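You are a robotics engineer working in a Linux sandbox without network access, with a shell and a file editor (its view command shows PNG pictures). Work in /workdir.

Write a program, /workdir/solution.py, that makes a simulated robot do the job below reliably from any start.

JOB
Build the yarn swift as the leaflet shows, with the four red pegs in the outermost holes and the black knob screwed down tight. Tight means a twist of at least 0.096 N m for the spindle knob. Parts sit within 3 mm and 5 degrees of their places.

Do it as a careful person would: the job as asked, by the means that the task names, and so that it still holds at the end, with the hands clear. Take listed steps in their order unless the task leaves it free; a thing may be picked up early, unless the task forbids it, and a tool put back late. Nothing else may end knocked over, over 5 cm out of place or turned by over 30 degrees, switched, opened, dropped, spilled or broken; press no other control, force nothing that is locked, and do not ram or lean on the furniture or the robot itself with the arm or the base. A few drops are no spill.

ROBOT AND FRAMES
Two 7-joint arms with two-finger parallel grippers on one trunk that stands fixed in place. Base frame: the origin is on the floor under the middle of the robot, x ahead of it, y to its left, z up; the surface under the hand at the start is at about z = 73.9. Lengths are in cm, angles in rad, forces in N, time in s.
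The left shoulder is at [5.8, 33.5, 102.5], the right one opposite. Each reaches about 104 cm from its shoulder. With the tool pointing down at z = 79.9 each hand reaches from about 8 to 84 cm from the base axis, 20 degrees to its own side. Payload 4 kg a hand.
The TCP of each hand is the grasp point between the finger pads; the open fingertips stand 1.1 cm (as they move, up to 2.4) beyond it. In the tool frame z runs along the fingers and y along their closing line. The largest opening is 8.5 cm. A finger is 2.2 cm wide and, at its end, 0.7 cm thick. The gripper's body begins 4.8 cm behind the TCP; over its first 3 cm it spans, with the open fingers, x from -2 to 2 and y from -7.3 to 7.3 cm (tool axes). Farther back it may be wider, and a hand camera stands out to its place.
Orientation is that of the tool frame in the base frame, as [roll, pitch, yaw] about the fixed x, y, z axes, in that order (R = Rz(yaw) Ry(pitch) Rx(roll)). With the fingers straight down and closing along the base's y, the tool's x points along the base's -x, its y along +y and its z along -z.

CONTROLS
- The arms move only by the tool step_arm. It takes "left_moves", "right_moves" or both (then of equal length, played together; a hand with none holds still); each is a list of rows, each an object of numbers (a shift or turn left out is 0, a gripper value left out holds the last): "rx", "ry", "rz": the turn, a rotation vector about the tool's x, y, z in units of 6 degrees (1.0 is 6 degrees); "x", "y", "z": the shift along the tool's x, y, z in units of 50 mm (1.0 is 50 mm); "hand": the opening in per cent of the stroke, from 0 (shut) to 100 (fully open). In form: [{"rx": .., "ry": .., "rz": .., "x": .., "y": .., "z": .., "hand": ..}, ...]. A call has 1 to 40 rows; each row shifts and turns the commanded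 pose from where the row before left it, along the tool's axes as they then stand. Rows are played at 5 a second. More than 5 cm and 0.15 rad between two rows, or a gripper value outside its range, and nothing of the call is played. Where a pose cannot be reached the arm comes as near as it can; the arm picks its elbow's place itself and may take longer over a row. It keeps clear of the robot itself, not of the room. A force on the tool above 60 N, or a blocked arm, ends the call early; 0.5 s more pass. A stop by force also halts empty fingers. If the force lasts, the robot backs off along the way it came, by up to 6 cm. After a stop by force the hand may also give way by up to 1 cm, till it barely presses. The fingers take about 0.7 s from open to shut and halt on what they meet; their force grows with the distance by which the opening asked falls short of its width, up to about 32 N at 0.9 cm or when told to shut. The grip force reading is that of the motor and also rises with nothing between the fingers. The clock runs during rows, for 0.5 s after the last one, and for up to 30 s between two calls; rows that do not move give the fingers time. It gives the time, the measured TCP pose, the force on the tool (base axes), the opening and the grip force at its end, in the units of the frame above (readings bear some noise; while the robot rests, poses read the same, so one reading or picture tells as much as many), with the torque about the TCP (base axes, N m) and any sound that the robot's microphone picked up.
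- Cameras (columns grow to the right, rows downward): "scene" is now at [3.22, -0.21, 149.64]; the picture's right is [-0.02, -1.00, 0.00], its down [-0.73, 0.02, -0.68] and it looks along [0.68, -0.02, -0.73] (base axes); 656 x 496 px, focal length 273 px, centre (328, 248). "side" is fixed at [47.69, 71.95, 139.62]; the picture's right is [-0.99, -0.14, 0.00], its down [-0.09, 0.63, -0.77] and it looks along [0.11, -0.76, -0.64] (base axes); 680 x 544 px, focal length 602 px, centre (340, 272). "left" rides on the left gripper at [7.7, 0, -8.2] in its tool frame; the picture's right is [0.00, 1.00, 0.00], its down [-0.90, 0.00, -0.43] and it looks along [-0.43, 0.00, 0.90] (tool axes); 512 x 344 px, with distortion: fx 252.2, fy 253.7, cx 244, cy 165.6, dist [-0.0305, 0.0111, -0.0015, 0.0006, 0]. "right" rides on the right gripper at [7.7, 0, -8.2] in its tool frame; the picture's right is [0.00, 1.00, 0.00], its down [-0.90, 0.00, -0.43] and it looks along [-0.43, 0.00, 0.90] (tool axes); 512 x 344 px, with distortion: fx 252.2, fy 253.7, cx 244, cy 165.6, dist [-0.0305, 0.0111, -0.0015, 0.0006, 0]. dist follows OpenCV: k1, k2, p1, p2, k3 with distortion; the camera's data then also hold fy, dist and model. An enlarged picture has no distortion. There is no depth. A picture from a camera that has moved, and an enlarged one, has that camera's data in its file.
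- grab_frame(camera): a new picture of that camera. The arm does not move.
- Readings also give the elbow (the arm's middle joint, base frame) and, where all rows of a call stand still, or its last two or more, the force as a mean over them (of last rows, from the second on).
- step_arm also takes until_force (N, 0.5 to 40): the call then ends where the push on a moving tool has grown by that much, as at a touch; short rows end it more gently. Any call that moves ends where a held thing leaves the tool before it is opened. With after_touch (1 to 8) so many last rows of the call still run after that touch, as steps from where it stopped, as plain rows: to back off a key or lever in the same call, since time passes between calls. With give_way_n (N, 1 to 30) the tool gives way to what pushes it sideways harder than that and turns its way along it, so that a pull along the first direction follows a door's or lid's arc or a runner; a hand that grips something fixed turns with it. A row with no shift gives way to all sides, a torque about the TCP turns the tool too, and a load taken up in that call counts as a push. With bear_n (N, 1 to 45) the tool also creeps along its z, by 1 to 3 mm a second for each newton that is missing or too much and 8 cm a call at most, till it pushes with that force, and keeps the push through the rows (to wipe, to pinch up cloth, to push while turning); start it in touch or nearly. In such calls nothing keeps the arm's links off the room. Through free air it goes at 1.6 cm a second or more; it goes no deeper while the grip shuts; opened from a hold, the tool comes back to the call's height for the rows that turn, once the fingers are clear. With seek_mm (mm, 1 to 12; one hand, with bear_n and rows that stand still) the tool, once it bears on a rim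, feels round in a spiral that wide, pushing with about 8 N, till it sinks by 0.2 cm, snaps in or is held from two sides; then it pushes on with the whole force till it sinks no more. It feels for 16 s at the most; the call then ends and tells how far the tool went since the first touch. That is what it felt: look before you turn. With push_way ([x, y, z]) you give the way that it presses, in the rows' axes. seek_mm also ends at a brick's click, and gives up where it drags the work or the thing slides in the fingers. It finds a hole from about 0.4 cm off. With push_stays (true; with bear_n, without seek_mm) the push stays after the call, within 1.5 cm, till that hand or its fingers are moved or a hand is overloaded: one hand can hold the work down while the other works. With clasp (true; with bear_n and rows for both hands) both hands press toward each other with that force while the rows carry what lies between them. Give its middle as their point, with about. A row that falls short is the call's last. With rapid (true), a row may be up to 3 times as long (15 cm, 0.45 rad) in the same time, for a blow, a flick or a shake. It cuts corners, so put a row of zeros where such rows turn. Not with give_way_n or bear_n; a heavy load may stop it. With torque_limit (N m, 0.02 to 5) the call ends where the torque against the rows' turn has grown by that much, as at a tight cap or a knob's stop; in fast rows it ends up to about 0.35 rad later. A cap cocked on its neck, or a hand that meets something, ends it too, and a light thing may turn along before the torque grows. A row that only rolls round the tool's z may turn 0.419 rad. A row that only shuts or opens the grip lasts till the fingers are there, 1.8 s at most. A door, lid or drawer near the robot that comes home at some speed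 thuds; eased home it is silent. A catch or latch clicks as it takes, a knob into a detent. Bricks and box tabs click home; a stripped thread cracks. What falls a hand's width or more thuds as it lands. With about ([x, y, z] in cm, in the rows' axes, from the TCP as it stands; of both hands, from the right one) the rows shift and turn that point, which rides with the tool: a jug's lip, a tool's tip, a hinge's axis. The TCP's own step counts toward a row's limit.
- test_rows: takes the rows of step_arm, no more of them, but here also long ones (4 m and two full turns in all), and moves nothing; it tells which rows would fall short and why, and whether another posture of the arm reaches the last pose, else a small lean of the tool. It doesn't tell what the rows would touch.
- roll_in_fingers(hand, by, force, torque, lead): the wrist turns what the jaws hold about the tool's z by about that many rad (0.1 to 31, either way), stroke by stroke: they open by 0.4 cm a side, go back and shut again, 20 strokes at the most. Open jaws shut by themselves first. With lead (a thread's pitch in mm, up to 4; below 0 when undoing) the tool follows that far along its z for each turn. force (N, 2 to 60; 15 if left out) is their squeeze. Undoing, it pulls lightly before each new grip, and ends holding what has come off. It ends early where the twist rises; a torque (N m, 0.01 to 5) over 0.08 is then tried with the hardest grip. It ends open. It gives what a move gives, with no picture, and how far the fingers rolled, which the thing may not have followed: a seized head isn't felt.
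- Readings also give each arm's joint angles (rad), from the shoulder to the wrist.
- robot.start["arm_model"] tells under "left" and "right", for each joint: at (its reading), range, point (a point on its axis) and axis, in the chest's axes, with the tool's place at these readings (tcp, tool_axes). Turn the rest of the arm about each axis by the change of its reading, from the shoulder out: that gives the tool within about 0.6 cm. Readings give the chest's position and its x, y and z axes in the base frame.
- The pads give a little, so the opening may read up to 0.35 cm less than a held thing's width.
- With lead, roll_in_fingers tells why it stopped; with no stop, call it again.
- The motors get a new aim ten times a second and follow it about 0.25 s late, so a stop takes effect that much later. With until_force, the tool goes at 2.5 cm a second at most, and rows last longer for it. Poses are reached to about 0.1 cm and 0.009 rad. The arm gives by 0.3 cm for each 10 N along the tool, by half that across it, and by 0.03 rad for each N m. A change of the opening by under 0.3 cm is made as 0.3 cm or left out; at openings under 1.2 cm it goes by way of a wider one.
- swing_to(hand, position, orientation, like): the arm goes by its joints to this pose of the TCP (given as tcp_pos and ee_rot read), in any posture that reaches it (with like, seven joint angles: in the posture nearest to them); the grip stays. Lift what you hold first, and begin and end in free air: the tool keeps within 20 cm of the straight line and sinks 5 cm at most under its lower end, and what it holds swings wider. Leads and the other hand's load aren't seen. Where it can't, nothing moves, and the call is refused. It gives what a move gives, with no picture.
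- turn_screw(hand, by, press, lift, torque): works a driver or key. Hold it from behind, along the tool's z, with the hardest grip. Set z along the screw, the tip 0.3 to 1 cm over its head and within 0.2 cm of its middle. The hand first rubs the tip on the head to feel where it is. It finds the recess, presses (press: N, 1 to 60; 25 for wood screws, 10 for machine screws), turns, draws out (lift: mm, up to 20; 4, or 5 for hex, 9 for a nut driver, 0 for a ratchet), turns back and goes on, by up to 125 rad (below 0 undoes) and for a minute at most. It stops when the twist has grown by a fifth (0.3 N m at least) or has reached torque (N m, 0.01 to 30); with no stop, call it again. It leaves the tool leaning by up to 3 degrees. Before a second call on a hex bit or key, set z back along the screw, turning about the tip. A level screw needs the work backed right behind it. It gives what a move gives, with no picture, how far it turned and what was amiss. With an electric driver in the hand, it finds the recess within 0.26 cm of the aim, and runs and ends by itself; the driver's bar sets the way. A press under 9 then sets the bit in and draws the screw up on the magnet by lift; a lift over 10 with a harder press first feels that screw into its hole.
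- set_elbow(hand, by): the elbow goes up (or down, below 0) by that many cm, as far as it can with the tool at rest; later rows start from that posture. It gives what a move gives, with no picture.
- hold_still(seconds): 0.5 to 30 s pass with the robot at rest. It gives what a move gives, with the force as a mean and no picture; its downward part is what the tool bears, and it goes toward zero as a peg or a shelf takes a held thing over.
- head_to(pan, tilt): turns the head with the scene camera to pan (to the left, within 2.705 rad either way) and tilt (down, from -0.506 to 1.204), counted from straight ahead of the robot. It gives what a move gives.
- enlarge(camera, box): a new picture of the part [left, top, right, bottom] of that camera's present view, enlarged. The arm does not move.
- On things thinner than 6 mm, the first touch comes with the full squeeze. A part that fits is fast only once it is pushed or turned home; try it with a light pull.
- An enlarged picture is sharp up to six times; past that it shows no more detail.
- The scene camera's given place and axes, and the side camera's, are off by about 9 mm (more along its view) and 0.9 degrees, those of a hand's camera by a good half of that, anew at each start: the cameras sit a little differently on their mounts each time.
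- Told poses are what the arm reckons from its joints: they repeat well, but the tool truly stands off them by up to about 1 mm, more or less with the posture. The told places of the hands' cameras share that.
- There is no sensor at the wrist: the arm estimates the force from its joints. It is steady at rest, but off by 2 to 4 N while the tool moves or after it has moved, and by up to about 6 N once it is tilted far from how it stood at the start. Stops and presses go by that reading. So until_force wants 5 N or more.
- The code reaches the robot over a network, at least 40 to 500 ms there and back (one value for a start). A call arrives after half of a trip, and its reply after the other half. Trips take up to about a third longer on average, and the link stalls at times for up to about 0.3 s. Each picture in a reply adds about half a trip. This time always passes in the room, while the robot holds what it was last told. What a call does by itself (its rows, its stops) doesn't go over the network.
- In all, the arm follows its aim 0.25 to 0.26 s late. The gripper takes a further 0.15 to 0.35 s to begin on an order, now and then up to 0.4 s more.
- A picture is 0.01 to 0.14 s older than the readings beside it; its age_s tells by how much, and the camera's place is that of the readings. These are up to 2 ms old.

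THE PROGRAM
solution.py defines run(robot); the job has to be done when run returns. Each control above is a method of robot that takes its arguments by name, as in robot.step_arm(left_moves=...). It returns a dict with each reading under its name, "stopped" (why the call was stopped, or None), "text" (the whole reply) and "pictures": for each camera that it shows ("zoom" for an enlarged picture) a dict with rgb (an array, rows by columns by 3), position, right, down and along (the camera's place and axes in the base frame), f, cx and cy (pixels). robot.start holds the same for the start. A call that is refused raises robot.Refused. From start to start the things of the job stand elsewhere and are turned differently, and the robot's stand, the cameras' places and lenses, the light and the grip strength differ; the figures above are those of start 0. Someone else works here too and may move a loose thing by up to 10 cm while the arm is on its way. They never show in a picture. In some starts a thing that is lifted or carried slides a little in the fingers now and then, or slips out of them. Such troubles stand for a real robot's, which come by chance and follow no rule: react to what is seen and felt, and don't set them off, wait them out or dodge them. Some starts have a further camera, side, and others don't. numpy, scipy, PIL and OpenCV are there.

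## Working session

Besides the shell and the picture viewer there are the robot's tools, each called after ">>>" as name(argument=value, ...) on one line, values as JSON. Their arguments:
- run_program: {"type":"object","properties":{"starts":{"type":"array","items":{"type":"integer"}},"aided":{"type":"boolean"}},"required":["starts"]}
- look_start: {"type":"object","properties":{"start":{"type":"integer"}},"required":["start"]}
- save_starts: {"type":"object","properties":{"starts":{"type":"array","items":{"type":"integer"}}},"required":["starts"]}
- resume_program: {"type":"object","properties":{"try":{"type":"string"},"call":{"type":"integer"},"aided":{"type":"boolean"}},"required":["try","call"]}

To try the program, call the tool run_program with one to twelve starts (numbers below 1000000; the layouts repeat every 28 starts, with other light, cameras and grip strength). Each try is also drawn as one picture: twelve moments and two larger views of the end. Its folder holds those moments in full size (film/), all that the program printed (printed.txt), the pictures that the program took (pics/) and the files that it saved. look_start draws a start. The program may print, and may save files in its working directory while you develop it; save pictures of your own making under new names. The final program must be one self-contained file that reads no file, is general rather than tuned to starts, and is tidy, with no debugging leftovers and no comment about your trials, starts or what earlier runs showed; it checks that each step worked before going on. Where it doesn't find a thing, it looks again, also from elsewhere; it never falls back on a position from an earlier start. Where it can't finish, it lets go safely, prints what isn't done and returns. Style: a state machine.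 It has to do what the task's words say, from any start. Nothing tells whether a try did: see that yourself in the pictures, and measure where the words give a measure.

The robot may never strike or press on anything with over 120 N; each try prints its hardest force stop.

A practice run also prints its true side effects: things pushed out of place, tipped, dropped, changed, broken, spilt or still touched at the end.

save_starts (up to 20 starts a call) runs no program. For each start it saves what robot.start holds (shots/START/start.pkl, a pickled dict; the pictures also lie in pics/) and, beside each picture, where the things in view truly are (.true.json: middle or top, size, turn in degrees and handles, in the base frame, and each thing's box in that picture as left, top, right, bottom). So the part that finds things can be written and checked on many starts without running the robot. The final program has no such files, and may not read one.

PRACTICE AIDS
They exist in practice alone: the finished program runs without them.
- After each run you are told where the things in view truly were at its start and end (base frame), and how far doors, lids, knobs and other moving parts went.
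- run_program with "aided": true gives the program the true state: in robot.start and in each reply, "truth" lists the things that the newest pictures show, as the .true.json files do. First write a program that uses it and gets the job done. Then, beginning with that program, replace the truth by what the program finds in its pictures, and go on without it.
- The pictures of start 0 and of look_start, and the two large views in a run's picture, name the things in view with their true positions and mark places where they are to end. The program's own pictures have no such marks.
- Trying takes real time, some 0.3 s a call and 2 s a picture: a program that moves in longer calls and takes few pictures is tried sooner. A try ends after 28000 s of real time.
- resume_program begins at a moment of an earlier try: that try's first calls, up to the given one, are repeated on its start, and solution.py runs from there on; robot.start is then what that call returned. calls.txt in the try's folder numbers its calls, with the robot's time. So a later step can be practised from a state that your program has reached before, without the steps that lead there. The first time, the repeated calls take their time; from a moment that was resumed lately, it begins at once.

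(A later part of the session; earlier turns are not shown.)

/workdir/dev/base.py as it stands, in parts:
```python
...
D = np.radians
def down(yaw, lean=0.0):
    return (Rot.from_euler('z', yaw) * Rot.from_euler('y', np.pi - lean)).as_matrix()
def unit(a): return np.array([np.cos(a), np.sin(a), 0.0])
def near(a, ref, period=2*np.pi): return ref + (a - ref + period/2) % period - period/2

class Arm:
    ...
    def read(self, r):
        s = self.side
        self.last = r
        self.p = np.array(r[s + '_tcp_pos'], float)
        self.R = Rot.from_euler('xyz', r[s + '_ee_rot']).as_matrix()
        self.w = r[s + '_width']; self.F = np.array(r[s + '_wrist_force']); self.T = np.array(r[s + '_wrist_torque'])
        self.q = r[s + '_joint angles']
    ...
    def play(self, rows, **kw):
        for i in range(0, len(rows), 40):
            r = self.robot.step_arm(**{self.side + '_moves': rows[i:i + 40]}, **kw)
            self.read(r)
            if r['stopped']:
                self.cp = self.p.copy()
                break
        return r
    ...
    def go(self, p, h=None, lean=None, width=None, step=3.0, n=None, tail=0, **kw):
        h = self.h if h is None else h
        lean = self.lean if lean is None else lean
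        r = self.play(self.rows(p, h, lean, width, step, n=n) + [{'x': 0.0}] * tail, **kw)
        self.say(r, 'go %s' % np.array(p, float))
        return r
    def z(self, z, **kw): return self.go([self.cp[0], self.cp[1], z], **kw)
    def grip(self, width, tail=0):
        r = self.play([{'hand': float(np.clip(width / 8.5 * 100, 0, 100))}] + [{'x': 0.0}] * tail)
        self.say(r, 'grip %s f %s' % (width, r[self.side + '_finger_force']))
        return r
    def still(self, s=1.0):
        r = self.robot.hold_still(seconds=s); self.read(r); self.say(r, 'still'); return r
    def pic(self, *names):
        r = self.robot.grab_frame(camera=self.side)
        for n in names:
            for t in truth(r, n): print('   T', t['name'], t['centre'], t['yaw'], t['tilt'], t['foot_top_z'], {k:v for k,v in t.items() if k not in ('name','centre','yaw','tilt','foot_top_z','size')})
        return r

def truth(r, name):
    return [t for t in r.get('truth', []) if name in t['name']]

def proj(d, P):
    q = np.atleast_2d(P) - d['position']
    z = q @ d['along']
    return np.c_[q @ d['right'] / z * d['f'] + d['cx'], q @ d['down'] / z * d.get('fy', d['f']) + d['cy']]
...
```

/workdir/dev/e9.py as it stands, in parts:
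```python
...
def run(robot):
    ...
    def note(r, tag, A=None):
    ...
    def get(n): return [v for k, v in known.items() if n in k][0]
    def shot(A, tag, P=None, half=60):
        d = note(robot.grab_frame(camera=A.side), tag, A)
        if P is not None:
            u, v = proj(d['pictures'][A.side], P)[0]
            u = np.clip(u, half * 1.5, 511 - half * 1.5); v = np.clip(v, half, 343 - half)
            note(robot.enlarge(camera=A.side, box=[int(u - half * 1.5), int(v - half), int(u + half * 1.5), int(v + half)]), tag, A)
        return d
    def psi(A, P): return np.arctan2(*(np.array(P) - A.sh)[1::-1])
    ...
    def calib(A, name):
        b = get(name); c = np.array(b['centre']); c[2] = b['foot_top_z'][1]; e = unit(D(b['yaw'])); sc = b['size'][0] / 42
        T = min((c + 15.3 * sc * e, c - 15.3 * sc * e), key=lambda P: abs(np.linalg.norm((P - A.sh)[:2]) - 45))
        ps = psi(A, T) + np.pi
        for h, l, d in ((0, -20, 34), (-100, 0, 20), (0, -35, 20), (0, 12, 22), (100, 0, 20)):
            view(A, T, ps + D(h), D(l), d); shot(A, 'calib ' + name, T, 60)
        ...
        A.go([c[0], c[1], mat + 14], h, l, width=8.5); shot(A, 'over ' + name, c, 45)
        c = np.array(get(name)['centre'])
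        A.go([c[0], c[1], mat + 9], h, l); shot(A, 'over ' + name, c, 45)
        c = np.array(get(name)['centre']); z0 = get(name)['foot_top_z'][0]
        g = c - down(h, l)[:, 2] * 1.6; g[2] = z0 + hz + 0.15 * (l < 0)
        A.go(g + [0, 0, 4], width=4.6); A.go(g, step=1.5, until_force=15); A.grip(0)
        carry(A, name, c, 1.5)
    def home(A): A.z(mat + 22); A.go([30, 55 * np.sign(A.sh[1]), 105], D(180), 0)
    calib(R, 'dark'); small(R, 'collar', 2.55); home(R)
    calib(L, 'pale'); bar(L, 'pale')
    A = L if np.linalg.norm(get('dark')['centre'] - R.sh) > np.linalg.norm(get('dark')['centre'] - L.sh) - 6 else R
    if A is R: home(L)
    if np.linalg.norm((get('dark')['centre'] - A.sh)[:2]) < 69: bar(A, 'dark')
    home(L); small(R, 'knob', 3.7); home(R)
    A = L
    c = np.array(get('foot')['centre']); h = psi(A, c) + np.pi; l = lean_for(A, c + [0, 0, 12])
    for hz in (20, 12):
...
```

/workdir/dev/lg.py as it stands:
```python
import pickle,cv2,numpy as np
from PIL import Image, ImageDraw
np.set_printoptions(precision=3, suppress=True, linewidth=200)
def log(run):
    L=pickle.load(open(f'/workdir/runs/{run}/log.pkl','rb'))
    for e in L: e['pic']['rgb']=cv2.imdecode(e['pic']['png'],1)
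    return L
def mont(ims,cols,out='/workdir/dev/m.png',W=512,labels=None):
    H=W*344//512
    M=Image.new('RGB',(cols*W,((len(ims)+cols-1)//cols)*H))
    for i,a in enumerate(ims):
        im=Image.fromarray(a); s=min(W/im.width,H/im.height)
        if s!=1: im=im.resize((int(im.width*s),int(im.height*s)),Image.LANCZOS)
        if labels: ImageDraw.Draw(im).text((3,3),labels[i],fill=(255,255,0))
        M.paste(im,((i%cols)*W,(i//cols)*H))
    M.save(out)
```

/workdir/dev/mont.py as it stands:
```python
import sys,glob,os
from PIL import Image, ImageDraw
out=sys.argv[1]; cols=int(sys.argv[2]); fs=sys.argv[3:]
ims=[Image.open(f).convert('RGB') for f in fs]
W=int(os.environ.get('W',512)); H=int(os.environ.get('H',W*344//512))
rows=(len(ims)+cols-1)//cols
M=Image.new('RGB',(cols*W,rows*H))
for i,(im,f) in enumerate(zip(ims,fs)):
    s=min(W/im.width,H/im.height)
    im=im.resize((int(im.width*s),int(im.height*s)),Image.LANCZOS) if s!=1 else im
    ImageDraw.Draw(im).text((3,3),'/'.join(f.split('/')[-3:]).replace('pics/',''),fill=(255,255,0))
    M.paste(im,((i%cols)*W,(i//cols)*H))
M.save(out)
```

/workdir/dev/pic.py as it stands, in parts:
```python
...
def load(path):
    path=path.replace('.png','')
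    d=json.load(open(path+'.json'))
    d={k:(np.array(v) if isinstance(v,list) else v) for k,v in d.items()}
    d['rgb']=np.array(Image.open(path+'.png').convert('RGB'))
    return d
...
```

View /workdir/dev/m.png

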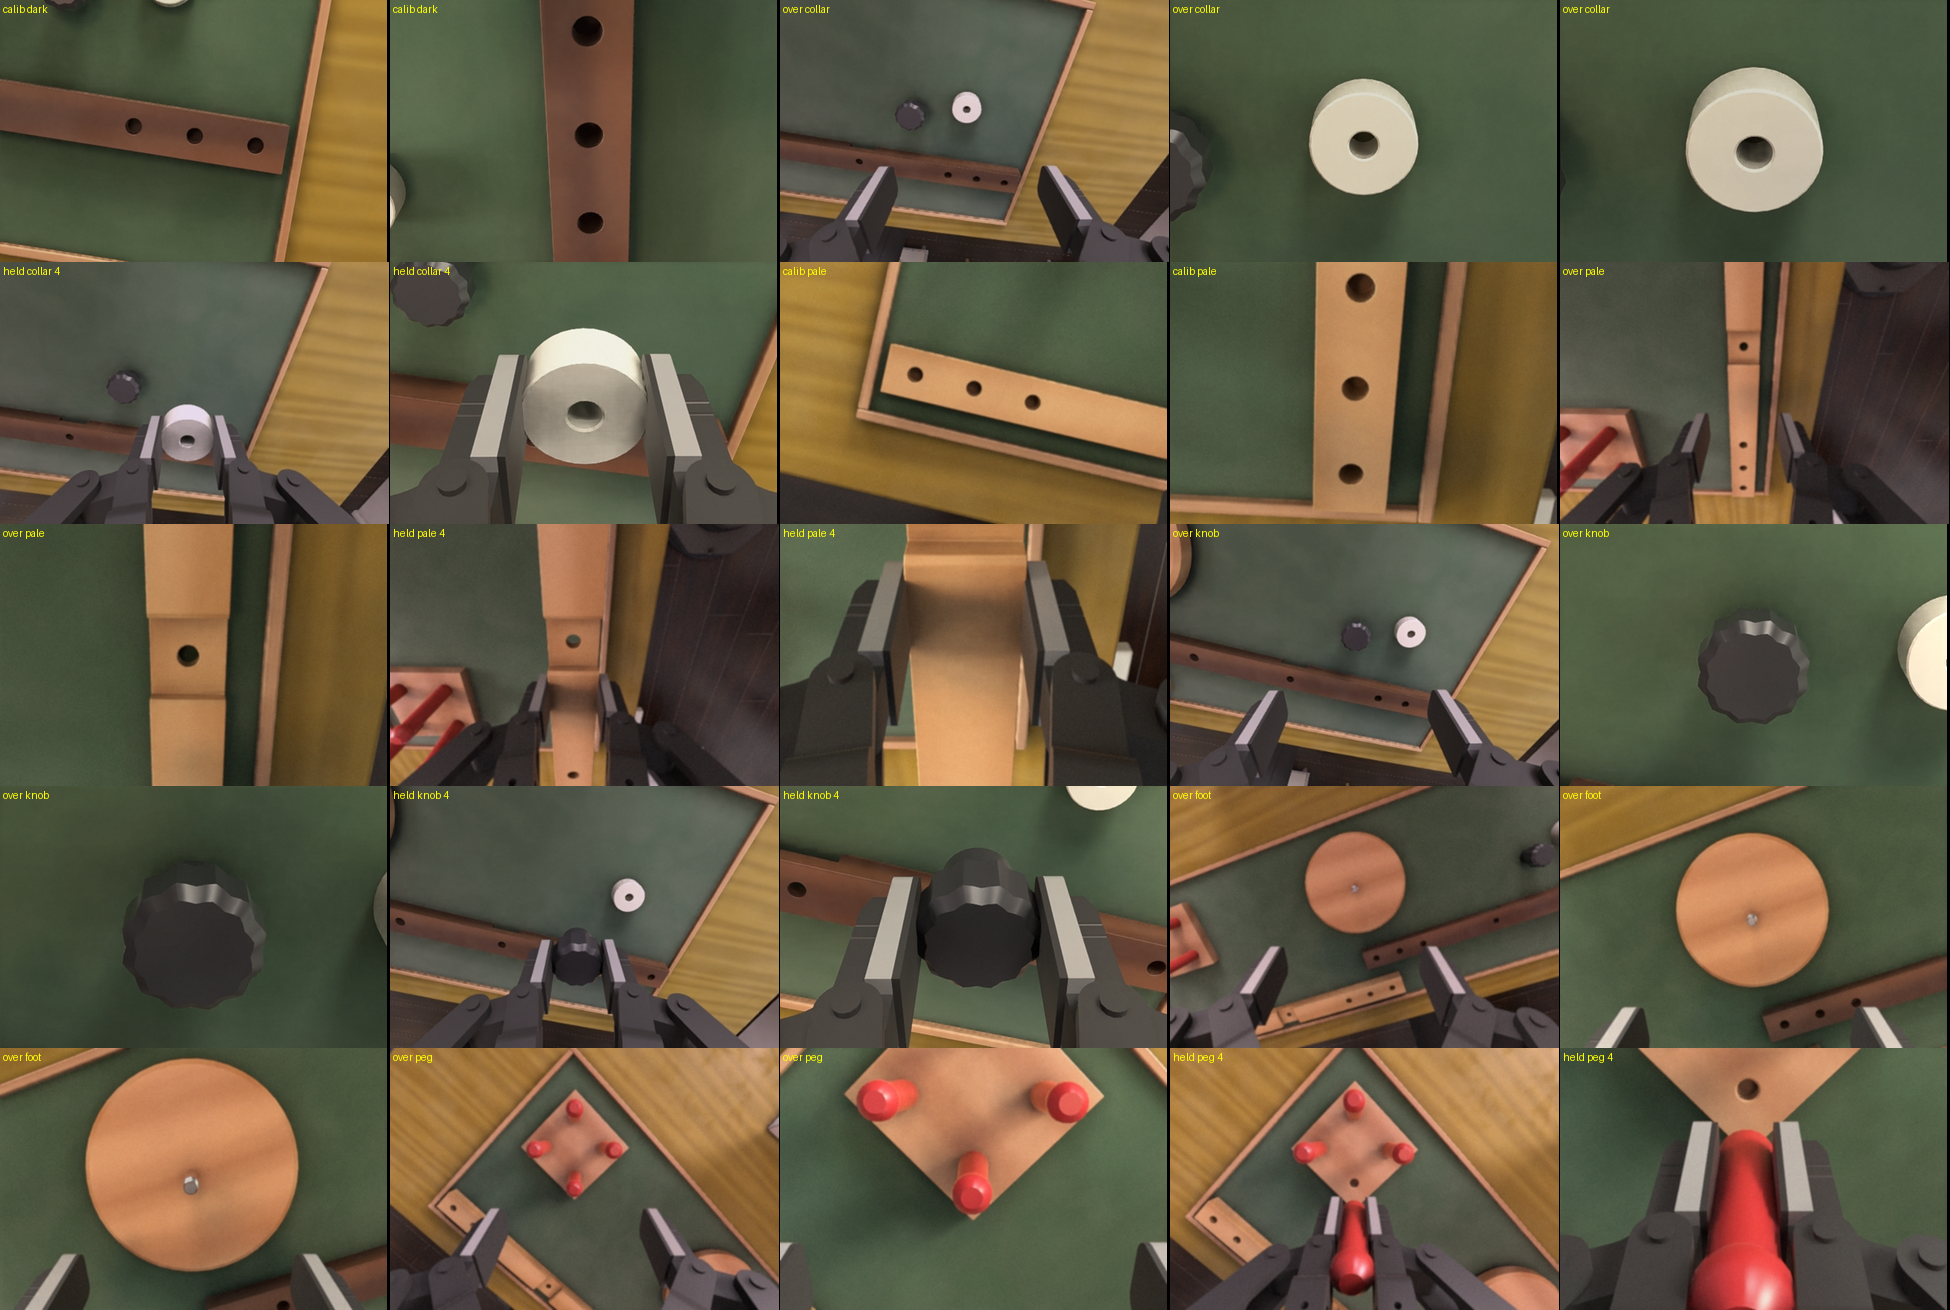

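```bash
cd /workdir; cat > dev/r1.py <<'E'
import json,numpy as np,glob,sys
np.set_printoptions(precision=1,suppress=True,linewidth=220)
sh={'L':np.array([6,33.3]),'R':np.array([6,-33.3])}
for s in range(20):
    T={}
    for f in glob.glob(f'shots/{s}/pics/*.true.json'):
        j=json.load(open(f))
        j=j if isinstance(j,list) else j.get('things',j)
        for t in j:
            k=t['name'] if 'peg' not in t['name'] else 'peg'+str(t['centre'])
            T[k]=t
    g=lambda n:[v for k,v in T.items() if n in k]
    f=g('foot')[0]; a=np.radians(f['yaw']+90); U=np.array([[np.cos(a),np.sin(a)],[-np.sin(a),np.cos(a)]]); C=np.array(f['centre'][:2])-6*U[0]
    loc=lambda p:U@(np.array(p[:2])-C)
    d=lambda p:'%d/%d'%tuple(np.linalg.norm(np.array(p[:2])-sh[k]) for k in 'LR')
    w=lambda u,v:C+U.T@[u,v]
    pg=np.mean([t['centre'] for t in g('peg')],0)
    print(s,'yaw %d'%np.degrees(a),'shL',loc(sh['L']),'shR',loc(sh['R']),'foot',d(f['centre']),'(1,12)',d(w(1,12)),*[f"{n} {loc(g(n)[0]['centre'])} {d(g(n)[0]['centre'])}" for n in('collar','knob','pale','dark') if g(n)],'pegs',loc(pg),d(pg))
E
python3 dev/r1.py; python3 - <<'E'
import sys; sys.path.insert(0,'/workdir/dev')
from lg import *
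np.set_printoptions(precision=5)
L=log('012_start5')
for e in L[7:30:4]:
    p=e['pic']; R=e['R']
    print(p['position'],p['right'], R.T@(p['position']-e['p']), R.T@p['along'], R.T@p['right'])
print({k:v for k,v in L[8]['pic'].items() if k not in('rgb','png')})
E
```

```text
0 yaw -6 shL [-58.7  28.1] shR [-51.7 -38.1] foot 70/69 (1,12) 61/72 collar [  2.4 -28.9] 83/54 knob [  0.4 -34.1] 85/52 pale [-12.8  12. ] 48/63 dark [ -5.9 -18.6] 70/49 pegs [ 6.7 31.5] 65/90
1 yaw -8 shL [-61.   35.9] shR [-51.7 -30. ] foot 75/65 (1,12) 66/67 collar [  6.3 -22.4] 89/58 knob [  3.1 -33.4] 94/54 pale [-11.2  19.3] 52/63 dark [ -5.9 -18.8] 77/47 pegs [ 6.6 31.8] 67/84
2 yaw -5 shL [-57.1  43. ] shR [-51.3 -23.4] foot 76/61 (1,12) 65/63 collar [  6.8 -26.2] 94/58 knob [  3.1 -35.4] 98/55 pale [-12.1  13.5] 53/53 dark [ -6.1 -18.9] 80/45 pegs [ 7.1 32.2] 65/80
3 yaw -11 shL [-56.2  22.9] shR [-43.5 -42.4] foot 66/65 (1,12) 58/70 collar [  0.8 -26. ] 75/47 knob [ 10.1 -26. ] 82/56 pale [-12.1  18.9] 44/68 dark [ -5.9 -19. ] 65/44 pegs [ 6.7 32. ] 63/89
4 yaw -3 shL [-52.3  42.1] shR [-48.8 -24.4] foot 71/59 (1,12) 61/61 collar [  3.5 -22.7] 85/52 knob [ -0.8 -35.2] 92/49 pale [-11.6  18.5] 47/56 dark [ -6.  -18.2] 76/43 pegs [ 6.8 31. ] 60/78
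5 yaw -6 shL [-56.5  32.7] shR [-49.5 -33.6] foot 70/64 (1,12) 61/68 collar [ -0.4 -22.9] 78/50 knob [  2.8 -37.1] 91/52 pale [-12.2  19.3] 46/64 dark [ -6.3 -19.1] 72/45 pegs [ 7.  32.5] 63/86
6 yaw 3 shL [-47.6  18.8] shR [-51.1 -47.7] foot 56/74 (1,12) 49/79 collar [  8.9 -24.2] 71/64 knob [  9.2 -30.3] 75/62 pale [-12.1  18.8] 35/77 dark [ -5.9 -18.8] 56/53 pegs [ 6.6 31.9] 55/98
7 yaw -10 shL [-58.1  24.8] shR [-46.5 -40.8] foot 68/66 (1,12) 60/71 collar [  5.4 -24.1] 80/54 knob [  4.1 -42.6] 91/50 pale [-12.4  15.2] 46/65 dark [ -5.8 -18.4] 67/46 pegs [ 6.4 31. ] 64/89
8 yaw 0 shL [-49.1  36.3] shR [-49.1 -30.3] foot 65/62 (1,12) 55/65 collar [  9.5 -27.4] 86/58 knob [  5.2 -32.8] 87/54 pale [-11.5  18.1] 41/61 dark [ -5.9 -18. ] 69/44 pegs [ 6.6 30.5] 56/82
9 yaw 4 shL [-60.9  23.3] shR [-65.6 -43.1] foot 70/83 (1,12) 62/86 collar [  3.1 -31.1] 84/69 knob [  1.6 -25.1] 79/69 pale [-11.9  19. ] 49/82 dark [ -6.1 -18.6] 69/64 pegs [ 7.  31.8] 68/104
10 yaw -4 shL [-60.9  32.3] shR [-56.3 -34.1] foot 74/71 (1,12) 65/73 collar [  4.3 -35.9] 94/60 knob [ 10.1 -31.1] 95/66 pale [-11.5  18.3] 51/68 dark [ -5.9 -18.1] 74/52 pegs [ 6.7 30.7] 67/90
11 yaw 3 shL [-49.5  36.4] shR [-53.  -30.2] foot 66/66 (1,12) 56/68 collar [  5.4 -23.7] 81/58 knob [ 10.  -38.6] 95/63 pale [-11.9  18.2] 41/63 dark [ -5.7 -18.3] 70/48 pegs [ 6.3 31. ] 56/85
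12 yaw 8 shL [-61.4  27.6] shR [-70.7 -38.4] foot 72/85 (1,12) 64/87 collar [  1.7 -31.7] 86/72 knob [ -1.  -25.2] 80/70 pale [-12.1  18.6] 50/81 dark [ -5.8 -18.7] 72/67 pegs [ 6.5 31.7] 68/104
13 yaw 12 shL [-58.8  26.5] shR [-72.7 -38.7] foot 70/87 (1,12) 61/89 collar [  1.6 -31.2] 83/74 knob [  7.3 -27.2] 85/80 pale [-12.3  19.3] 47/83 dark [ -6.2 -19.3] 69/69 pegs [ 7.  32.7] 66/106
14 yaw 3 shL [-50.9  30. ] shR [-54.4 -36.5] foot 64/70 (1,12) 54/73 collar [  5.6 -23.2] 77/61 knob [  8.7 -34.3] 87/63 pale [-12.   18.7] 40/69 dark [ -5.9 -18.8] 66/51 pegs [ 6.6 31.7] 57/91
15 yaw 13 shL [-53.6  28.9] shR [-68.6 -36. ] foot 66/82 (1,12) 57/84 collar [  9.8 -29.5] 86/78 knob [ -0.2 -35.5] 83/68 pale [-11.8  18.6] 43/78 dark [ -6.  -18.5] 67/65 pegs [ 6.8 31.3] 60/101
16 yaw 14 shL [-45.3  28.8] shR [-62.5 -35.6] foot 58/77 (1,12) 49/79 collar [  0.5 -35.1] 78/63 knob [  8.6 -23.5] 75/72 pale [-12.4  19.4] 34/74 dark [ -6.2 -19.3] 61/58 pegs [ 7.  32.8] 52/97
17 yaw 14 shL [-52.9  28.3] shR [-69.  -36.3] foot 65/83 (1,12) 56/85 collar [  0.4 -25.8] 75/70 knob [ -0.2 -35.5] 82/68 pale [-11.7  18.4] 42/79 dark [ -6.  -18.2] 66/65 pegs [ 6.7 31. ] 59/101
18 yaw 12 shL [-53.9  29.6] shR [-67.7 -35.6] foot 66/81 (1,12) 57/83 collar [  7.9 -22.5] 80/76 knob [  9.9 -29.8] 87/77 pale [-12.1  18.6] 43/77 dark [ -5.9 -18.7] 68/64 pegs [ 6.5 31.6] 60/100
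19 yaw 9 shL [-55.2  32.7] shR [-65.7 -33.1] foot 69/78 (1,12) 59/80 collar [  9.6 -34. ] 93/75 knob [-11.  -22.6] 70/55 pale [-12.3  19.1] 45/74 dark [ -5.9 -19.2] 71/61 pegs [ 6.8 32.4] 62/97
[ 52.09 -39.55 110.28] [-0.1347 -0.9909 -0.0022] [ 7.67417 -0.10432 -8.1987 ] [-0.43107 -0.00063  0.90239] [0.00009 1.00002 0.00078]
[ 46.33 -38.74  96.35] [-0.1958 -0.9806 -0.0012] [ 7.66827 -0.1454  -8.18647] [-0.43065 -0.00176  0.90248] [-0.00073  0.99996  0.00155]
[ 49.55 -31.    94.67] [ 0.9994 -0.0202 -0.0293] [ 7.66085 -0.11879 -8.18641] [-0.42941 -0.00214  0.90302] [-0.00162  1.00003  0.0017 ]
[ 64.77 -28.18  91.43] [ 0.0535 -0.9985 -0.0086] [ 7.64295 -0.11392 -8.21027] [-0.42988 -0.00094  0.90288] [0.00179 0.99997 0.00196]
[ 65.02 -28.01  98.59] [ 0.0585 -0.9981 -0.0168] [ 7.69082 -0.15032 -8.16556] [-0.43128 -0.00071  0.90213] [0.00095 0.99995 0.00119]
[48.47 22.73 94.47] [-0.9752  0.221  -0.0014] [ 7.63134 -0.09004 -8.09515] [-0.43142  0.0015   0.90216] [ 0.00335  0.99992 -0.0002 ]
{'position': array([ 52.09, -39.54, 110.27]), 'right': array([-0.1346, -0.9909, -0.0022]), 'down': array([-0.9861,  0.1337,  0.0986]), 'along': array([-0.0974,  0.0155, -0.9952]), 'f': 713.1, 'cx': 256.1, 'cy': 174.1, 'age_s': 0.024}
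```

```bash
cd /workdir; python3 - <<'E'
import pickle,numpy as np
from scipy.spatial.transform import Rotation as Rot
np.set_printoptions(precision=4,suppress=True,linewidth=200)
for s in (0,1,5,9,12):
    st=pickle.load(open(f'shots/{s}/start.pkl','rb'))
    for k in ('left','right'):
        p=st['pictures'][k]; R=Rot.from_euler('xyz',st[k+'_ee_rot']).as_matrix()
        print(s,k,R.T@(p['position']-st[k+'_tcp_pos']),R.T@p['along'],R.T@p['right'],p['f'],p['cx'],p['cy'],p['dist'])
print(st.keys()); print(st['arm_model']['left'])
E
cat runs/006_start0/printed.txt | tail -20; ls runs/006_start0 runs/006_start0/pics | head -60
```

```text
0 left [ 7.68   -0.0693 -8.07  ] [-0.4294  0.0023  0.9031] [ 0.002   1.     -0.0015] 252.2 244.0 165.6 [-0.0305  0.0111 -0.0015  0.0006  0.    ]
0 right [ 7.6636 -0.1403 -8.2253] [-0.4293  0.0021  0.9032] [ 0.0008  1.     -0.0019] 252.2 244.0 165.6 [-0.0305  0.0111 -0.0015  0.0006  0.    ]
1 left [ 7.65   -0.0398 -8.06  ] [-0.4292 -0.0001  0.9033] [0.0033 1.     0.0017] 252.2 244.0 165.6 [-0.0305  0.0111 -0.0015  0.0006  0.    ]
1 right [ 7.6299 -0.1612 -8.2001] [-0.429   0.0006  0.9033] [0.0035 1.     0.001 ] 252.2 244.0 165.6 [-0.0305  0.0111 -0.0015  0.0006  0.    ]
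5 left [ 7.67   -0.0398 -8.05  ] [-0.4306  0.0009  0.9026] [ 0.0013  1.     -0.0003] 252.2 244.0 165.6 [-0.0305  0.0111 -0.0015  0.0006  0.    ]
5 right [ 7.6601 -0.1403 -8.2199] [-0.4303  0.0023  0.9027] [ 0.0011  1.     -0.002 ] 252.2 244.0 165.6 [-0.0305  0.0111 -0.0015  0.0006  0.    ]
9 left [ 7.676  -0.0532 -8.0649] [-0.4316  0.0005  0.902 ] [ 0.0009  1.     -0.0002] 252.2 244.0 165.6 [-0.0305  0.0111 -0.0015  0.0006  0.    ]
9 right [ 7.6301 -0.1406 -8.2001] [-0.4309 -0.0003  0.9024] [0.0003 1.     0.0005] 252.2 244.0 165.6 [-0.0305  0.0111 -0.0015  0.0006  0.    ]
12 left [ 7.6638 -0.0493 -8.0753] [-0.4306 -0.0001  0.9025] [0.0004 1.     0.0003] 252.2 244.0 165.6 [-0.0305  0.0111 -0.0015  0.0006  0.    ]
12 right [ 7.6698 -0.1491 -8.2102] [-0.4309  0.0006  0.9024] [ 0.0001  1.     -0.0006] 252.2 244.0 165.6 [-0.0305  0.0111 -0.0015  0.0006  0.    ]
dict_keys(['stopped', 'text', 'time_s', 'left_tcp_pos', 'left_ee_rot', 'left_wrist_force', 'left_wrist_torque', 'left_width', 'left_finger_force', 'left_joint angles', 'left_elbow', 'right_tcp_pos', 'right_ee_rot', 'right_wrist_force', 'right_wrist_torque', 'right_width', 'right_finger_force', 'right_joint angles', 'right_elbow', 'chest position', 'chest axes', 'head pan, tilt', 'pictures', 'arm_model'])
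{'at': [0.62971, 0.48276, 1.2891, 1.59034, -0.46897, 1.42349, -2.44241], 'range': [[-3.05433, 3.05433], [-2.19911, 2.19911], [-3.05433, 3.05433], [0.03491, 2.53073], [-3.05433, 3.05433], [-2.04204, 2.04204], [-3.05433, 3.05433]], 'point': [[6.0, 33.0, -12.84], [6.32, 33.43, 0.0], [14.58, 28.2, 18.63], [22.81, 21.98, 36.98], [38.93, 34.79, 33.65], [46.96, 41.52, 32.1], [46.99, 41.5, 15.36]], 'axis': [[0.0, 0.0, -1.0], [0.5889, 0.8082, 0.0], [0.3752, -0.2734, 0.8857], [-0.5239, 0.7257, 0.4459], [0.7573, 0.6365, -0.1463], [-0.6436, 0.7654, -0.0013], [0.0013, -0.0006, -1.0]], 'slides': [False, False, False, False, False, False, False], 'tcp': [47.01, 41.49, 1.15], 'tool_axes': [[-1.0, -0.0001, -0.0013], [-0.0001, 1.0, -0.0006], [0.0013, -0.0006, -1.0]]}
r go [67.4 -1.4 88. ] got [67.4  -1.4  87.92] rot(deg) [-0.16  0.18 -0.  ] w 3.04 F [-0.4 -0.9 -0.2] T [ 0.22 -0.08  0.1 ] q7 -0.122 t 104.6  
r go [67.4 -1.4 85.7] got [67.41 -1.33 85.67] rot(deg) [ 0.07  0.09 -0.  ] w 3.04 F [ 0.5 -0.5  0.5] T [-0.01 -0.06  0.15] q7 -0.122 t 105.8  
   T spindle knob [67.4, -1.3, 83.5] -85.0 0 [82.1, 85.0] {}
r go [67.4 -1.4 82. ] got [67.45 -1.43 84.57] rot(deg) [ 0.    0.06 -0.  ] w 3.04 F [ 0.3 -0.4  0.4] T [ 0.12 -0.14  0.06] q7 -0.122 t 108.6 stopped in row 10 (right hand): the force on the tool changed by as much as was asked; the commanded pose now lies on the row's line, as far along as the tool got ["stopped in row 10 (right hand): the force on the tool changed by as much as was asked; the commanded pose now lies on the row's line, as far along as the tool got"]
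   T spindle knob [67.4, -1.4, 82.4] -85.0 0 [81.0, 83.8] {}
r roll got [67.32 -1.45 84.31] rot(deg) [  -1.07   -0.09 -160.31] w 4.53 F [-0.1 -0.4  0.2] T [-0.18 -0.11  0.08] q7 -2.793 t 173.6  ['fingers rolled: 15.359', 'strokes: 6']
   T spindle knob [67.4, -1.4, 82.1] 115.0 0 [80.7, 83.5] {}
   T swift foot [67.4, -1.4, 78.0] -96.0 0 [74.5, 81.5] {}
   T dark swift arm [67.4, -1.4, 79.2] 45.0 0 [78.3, 80.0] {}
   T pale swift arm [67.3, -1.4, 79.2] 135.0 0 [78.3, 80.0] {}
r roll got [67.45 -1.42 84.21] rot(deg) [  -0.14   -0.89 -160.03] w 4.53 F [ 1.2 -0.8 -0.4] T [-0.03 -0.02  0.06] q7 -2.791 t 235.7  ['fingers rolled: 12.566', 'strokes: 5']
   T spindle knob [67.4, -1.4, 81.9] 116.0 0 [80.4, 83.3] {}
   T swift foot [67.4, -1.4, 78.0] -96.0 0 [74.5, 81.5] {}
   T dark swift arm [67.4, -1.4, 79.2] 45.0 0 [78.3, 80.0] {}
   T pale swift arm [67.3, -1.4, 79.2] 135.0 0 [78.3, 80.0] {}
r roll got [67.41 -1.35 84.04] rot(deg) [ -0.18  -0.85 -77.01] w 4.53 F [-0.3  0.5  0.2] T [-0.14 -0.28  0.12] q7 -1.417 t 305.7 the twist at the wrist rose to the torque asked for ['fingers rolled: 11.903', 'strokes: 6', 'stopped: the twist at the wrist rose to the torque asked for']
   T spindle knob [67.4, -1.4, 81.6] 138.0 0 [80.2, 83.1] {}
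   T swift foot [67.4, -1.4, 78.0] -104.0 0 [74.5, 81.5] {}
   T dark swift arm [67.4, -1.4, 79.2] 40.0 0 [78.3, 80.0] {}
   T pale swift arm [67.4, -1.4, 79.2] 130.0 0 [78.3, 80.0] {}
runs/006_start0:
calls.txt
film
film.png
pics
printed.txt
solution.py

runs/006_start0/pics:
052_left.json
052_left.png
061_right.json
061_right.png
066_right.json
066_right.png
068_right.json
068_right.png
071_right.json
071_right.png
074_right.json
074_right.png
075_zoom.json
075_zoom.png
080_right.json
080_right.png
085_right.json
085_right.png
087_right.json
087_right.png
088_zoom.json
088_zoom.png
091_right.json
091_right.png
094_right.json
094_right.png
097_right.json
097_right.png
098_zoom.json
098_zoom.png
```

```bash
cd /workdir; cat > dev/v3.py <<'E'
import sys; sys.path.insert(0,'dev')
from lg import *
L=log('012_start9'); M=log('012_start16')
def pick(L,tag,i=0): return [e['pic']['rgb'] for e in L if e['tag']==tag and e['cam']=='zoom'][i]
def c(im,g=1): return (255*(im/255.)**g).astype(np.uint8)
ims=[c(pick(L,'held knob 4'),.6),c(pick(M,'over knob',1),.6),pick(L,'held collar 4'),pick(M,'held peg 4'),pick(L,'over peg',1),pick(M,'over foot',1)]
mont(ims,3,W=660)
E
python3 dev/v3.py; python3 dev/mont.py dev/m0.png 3 runs/006_start0/pics/{075,088,098}_zoom.png runs/006_start0/pics/{071,074,087}_right.png
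```

```text
(no output)
```

View /workdir/dev/m.png

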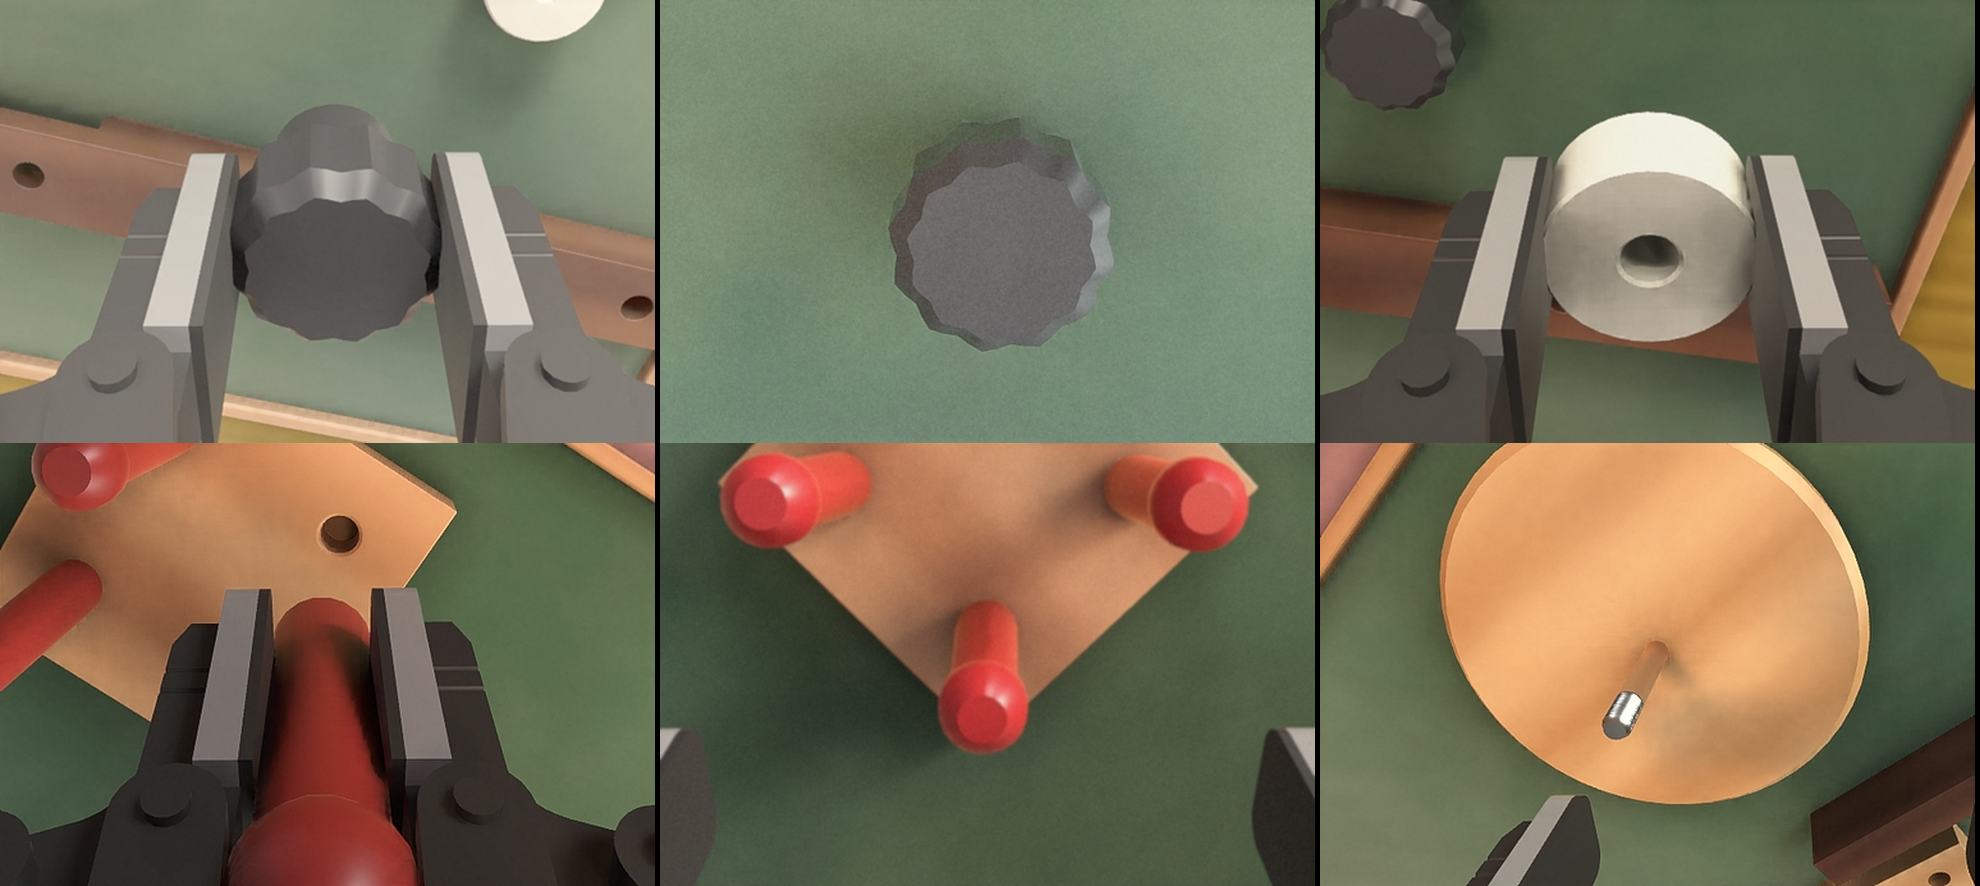

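View /workdir/dev/m0.png

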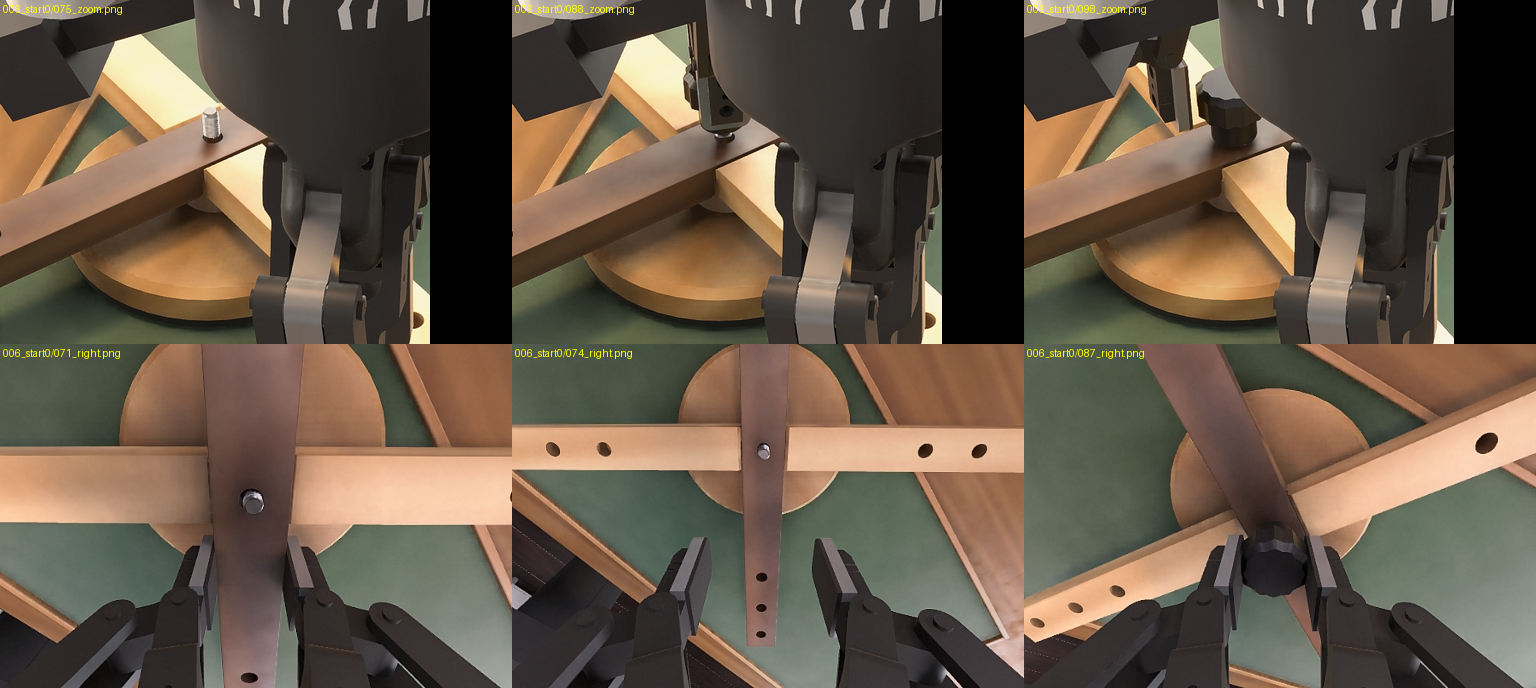

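```bash
cd /workdir; python3 - <<'E'
s=open('dev/e9.py').read()
i=s.index("    calib(R, 'dark')")
s=s[:i]+'''    def side(A, c, tag, half, d=17):
        c = np.array(c, float)
        for l in (48, 20):
            h = psi(A, c) + np.pi - np.sign(A.sh[1]) * D(100)
            Rm = down(h, D(l)); P = c - Rm @ (np.array([7.7, 0, -8.2]) + d * np.array([-0.43, 0, 0.903]))
            P[2] = max(P[2], mat + 7.5 if 'peg' not in tag else mat + 12)
            A.go([P[0], P[1], mat + 18], h, D(l), width=8.5); A.go(P); shot(A, 'side ' + tag, c, half)
        A.z(mat + 18)
    def free(u, v): return C + u * unit(a) + v * unit(a + np.pi / 2)
    def drop(A, name, c, hz, w, hh, P, clear):
        A.go([c[0], c[1], mat + 14], hh, 0, width=w); A.z(mat + hz, step=2); A.grip(0); A.z(mat + hz + clear + 2.5 * (name == 'peg'))
        shot(A, 'held ' + name, A.p + A.R[:, 2] * 0.5, 90)
        rows = A.rows([P[0], P[1], mat + hz + clear], A.h, A.lean, step=1.5)
        rows[-6]['hand'] = 50.0
        A.play(rows); A.still(2); A.z(mat + 16); r = shot(A, 'dropped ' + name, P, 100)
        for t in truth(r, name): print('dropped', name, clear, t['centre'] - P, t['tilt'], t['yaw'])
    def survey(tag):
        for v in (None, -25, 25):
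            u, w = proj(r0, C + (v or 0) * unit(a + np.pi / 2))[0]; k = 160 if v is None else 80
            note(robot.enlarge(camera='scene', box=[int(u - k), int(w - k * .756), int(u + k), int(w + k * .756)]), tag)
    r0 = r['pictures']['scene']
    survey('survey2')
    print(robot.test_rows(right_moves=[{'x': -4.0}, {'x': -14.0}, {'x': 14.0}, {'rz': 50.0}]))
    print({k: v for k, v in robot.test_rows(right_moves=[{'x': -1.0}]).items()})
    print(robot.enlarge(camera='right', box=[0, 0, 512, 344])['pictures']['zoom']['f'], robot.enlarge(camera='right', box=[100, 100, 200, 300])['pictures']['zoom']['rgb'].shape)
    calib(R, 'dark'); side(R, np.array(get('knob')['centre']), 'knob', 40); side(R, np.array(get('collar')['centre']), 'collar', 40)
    side(R, np.array(get('foot')['centre']), 'foot', 110, 24)
    c = np.array(get('knob')['centre']); drop(R, 'knob', c, 3.7, 4.4, psi(R, c) + np.pi, free(4, -14), 8)
    c = np.array(get('collar')['centre']); drop(R, 'collar', c, 2.55, 4.4, psi(R, c) + np.pi, free(10, -18), 8)
    home(R); calib(L, 'pale')
    ps = sorted(pegs, key=lambda t: np.linalg.norm(t['centre'] - L.sh))
    for t, P, cl in zip(ps[:3], (free(-3, 12), free(10, 14), free(-4, 22)), (2, 7, 4)):
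        c = np.array(t['centre']); drop(L, 'peg', c, 4.9, 3.0, near(a + np.pi / 4, psi(L, c) + np.pi, np.pi / 2), P, cl)
    for t in truth(L.pic(), 'peg'):
        if t['tilt'] > 45:
            c = np.array(t['centre']); L.go([c[0], c[1], mat + 14], psi(L, c) + np.pi, D(-20)); shot(L, 'lying peg', c, 60)
    home(L); survey('survey3')
    pickle.dump(log, open('log.pkl', 'wb'))
'''
open('dev/e10.py','w').write(s)
E
cat dev/base.py dev/e10.py > solution.py; python3 -c "import ast;ast.parse(open('/workdir/solution.py').read())"
```

```text
(no output)
```

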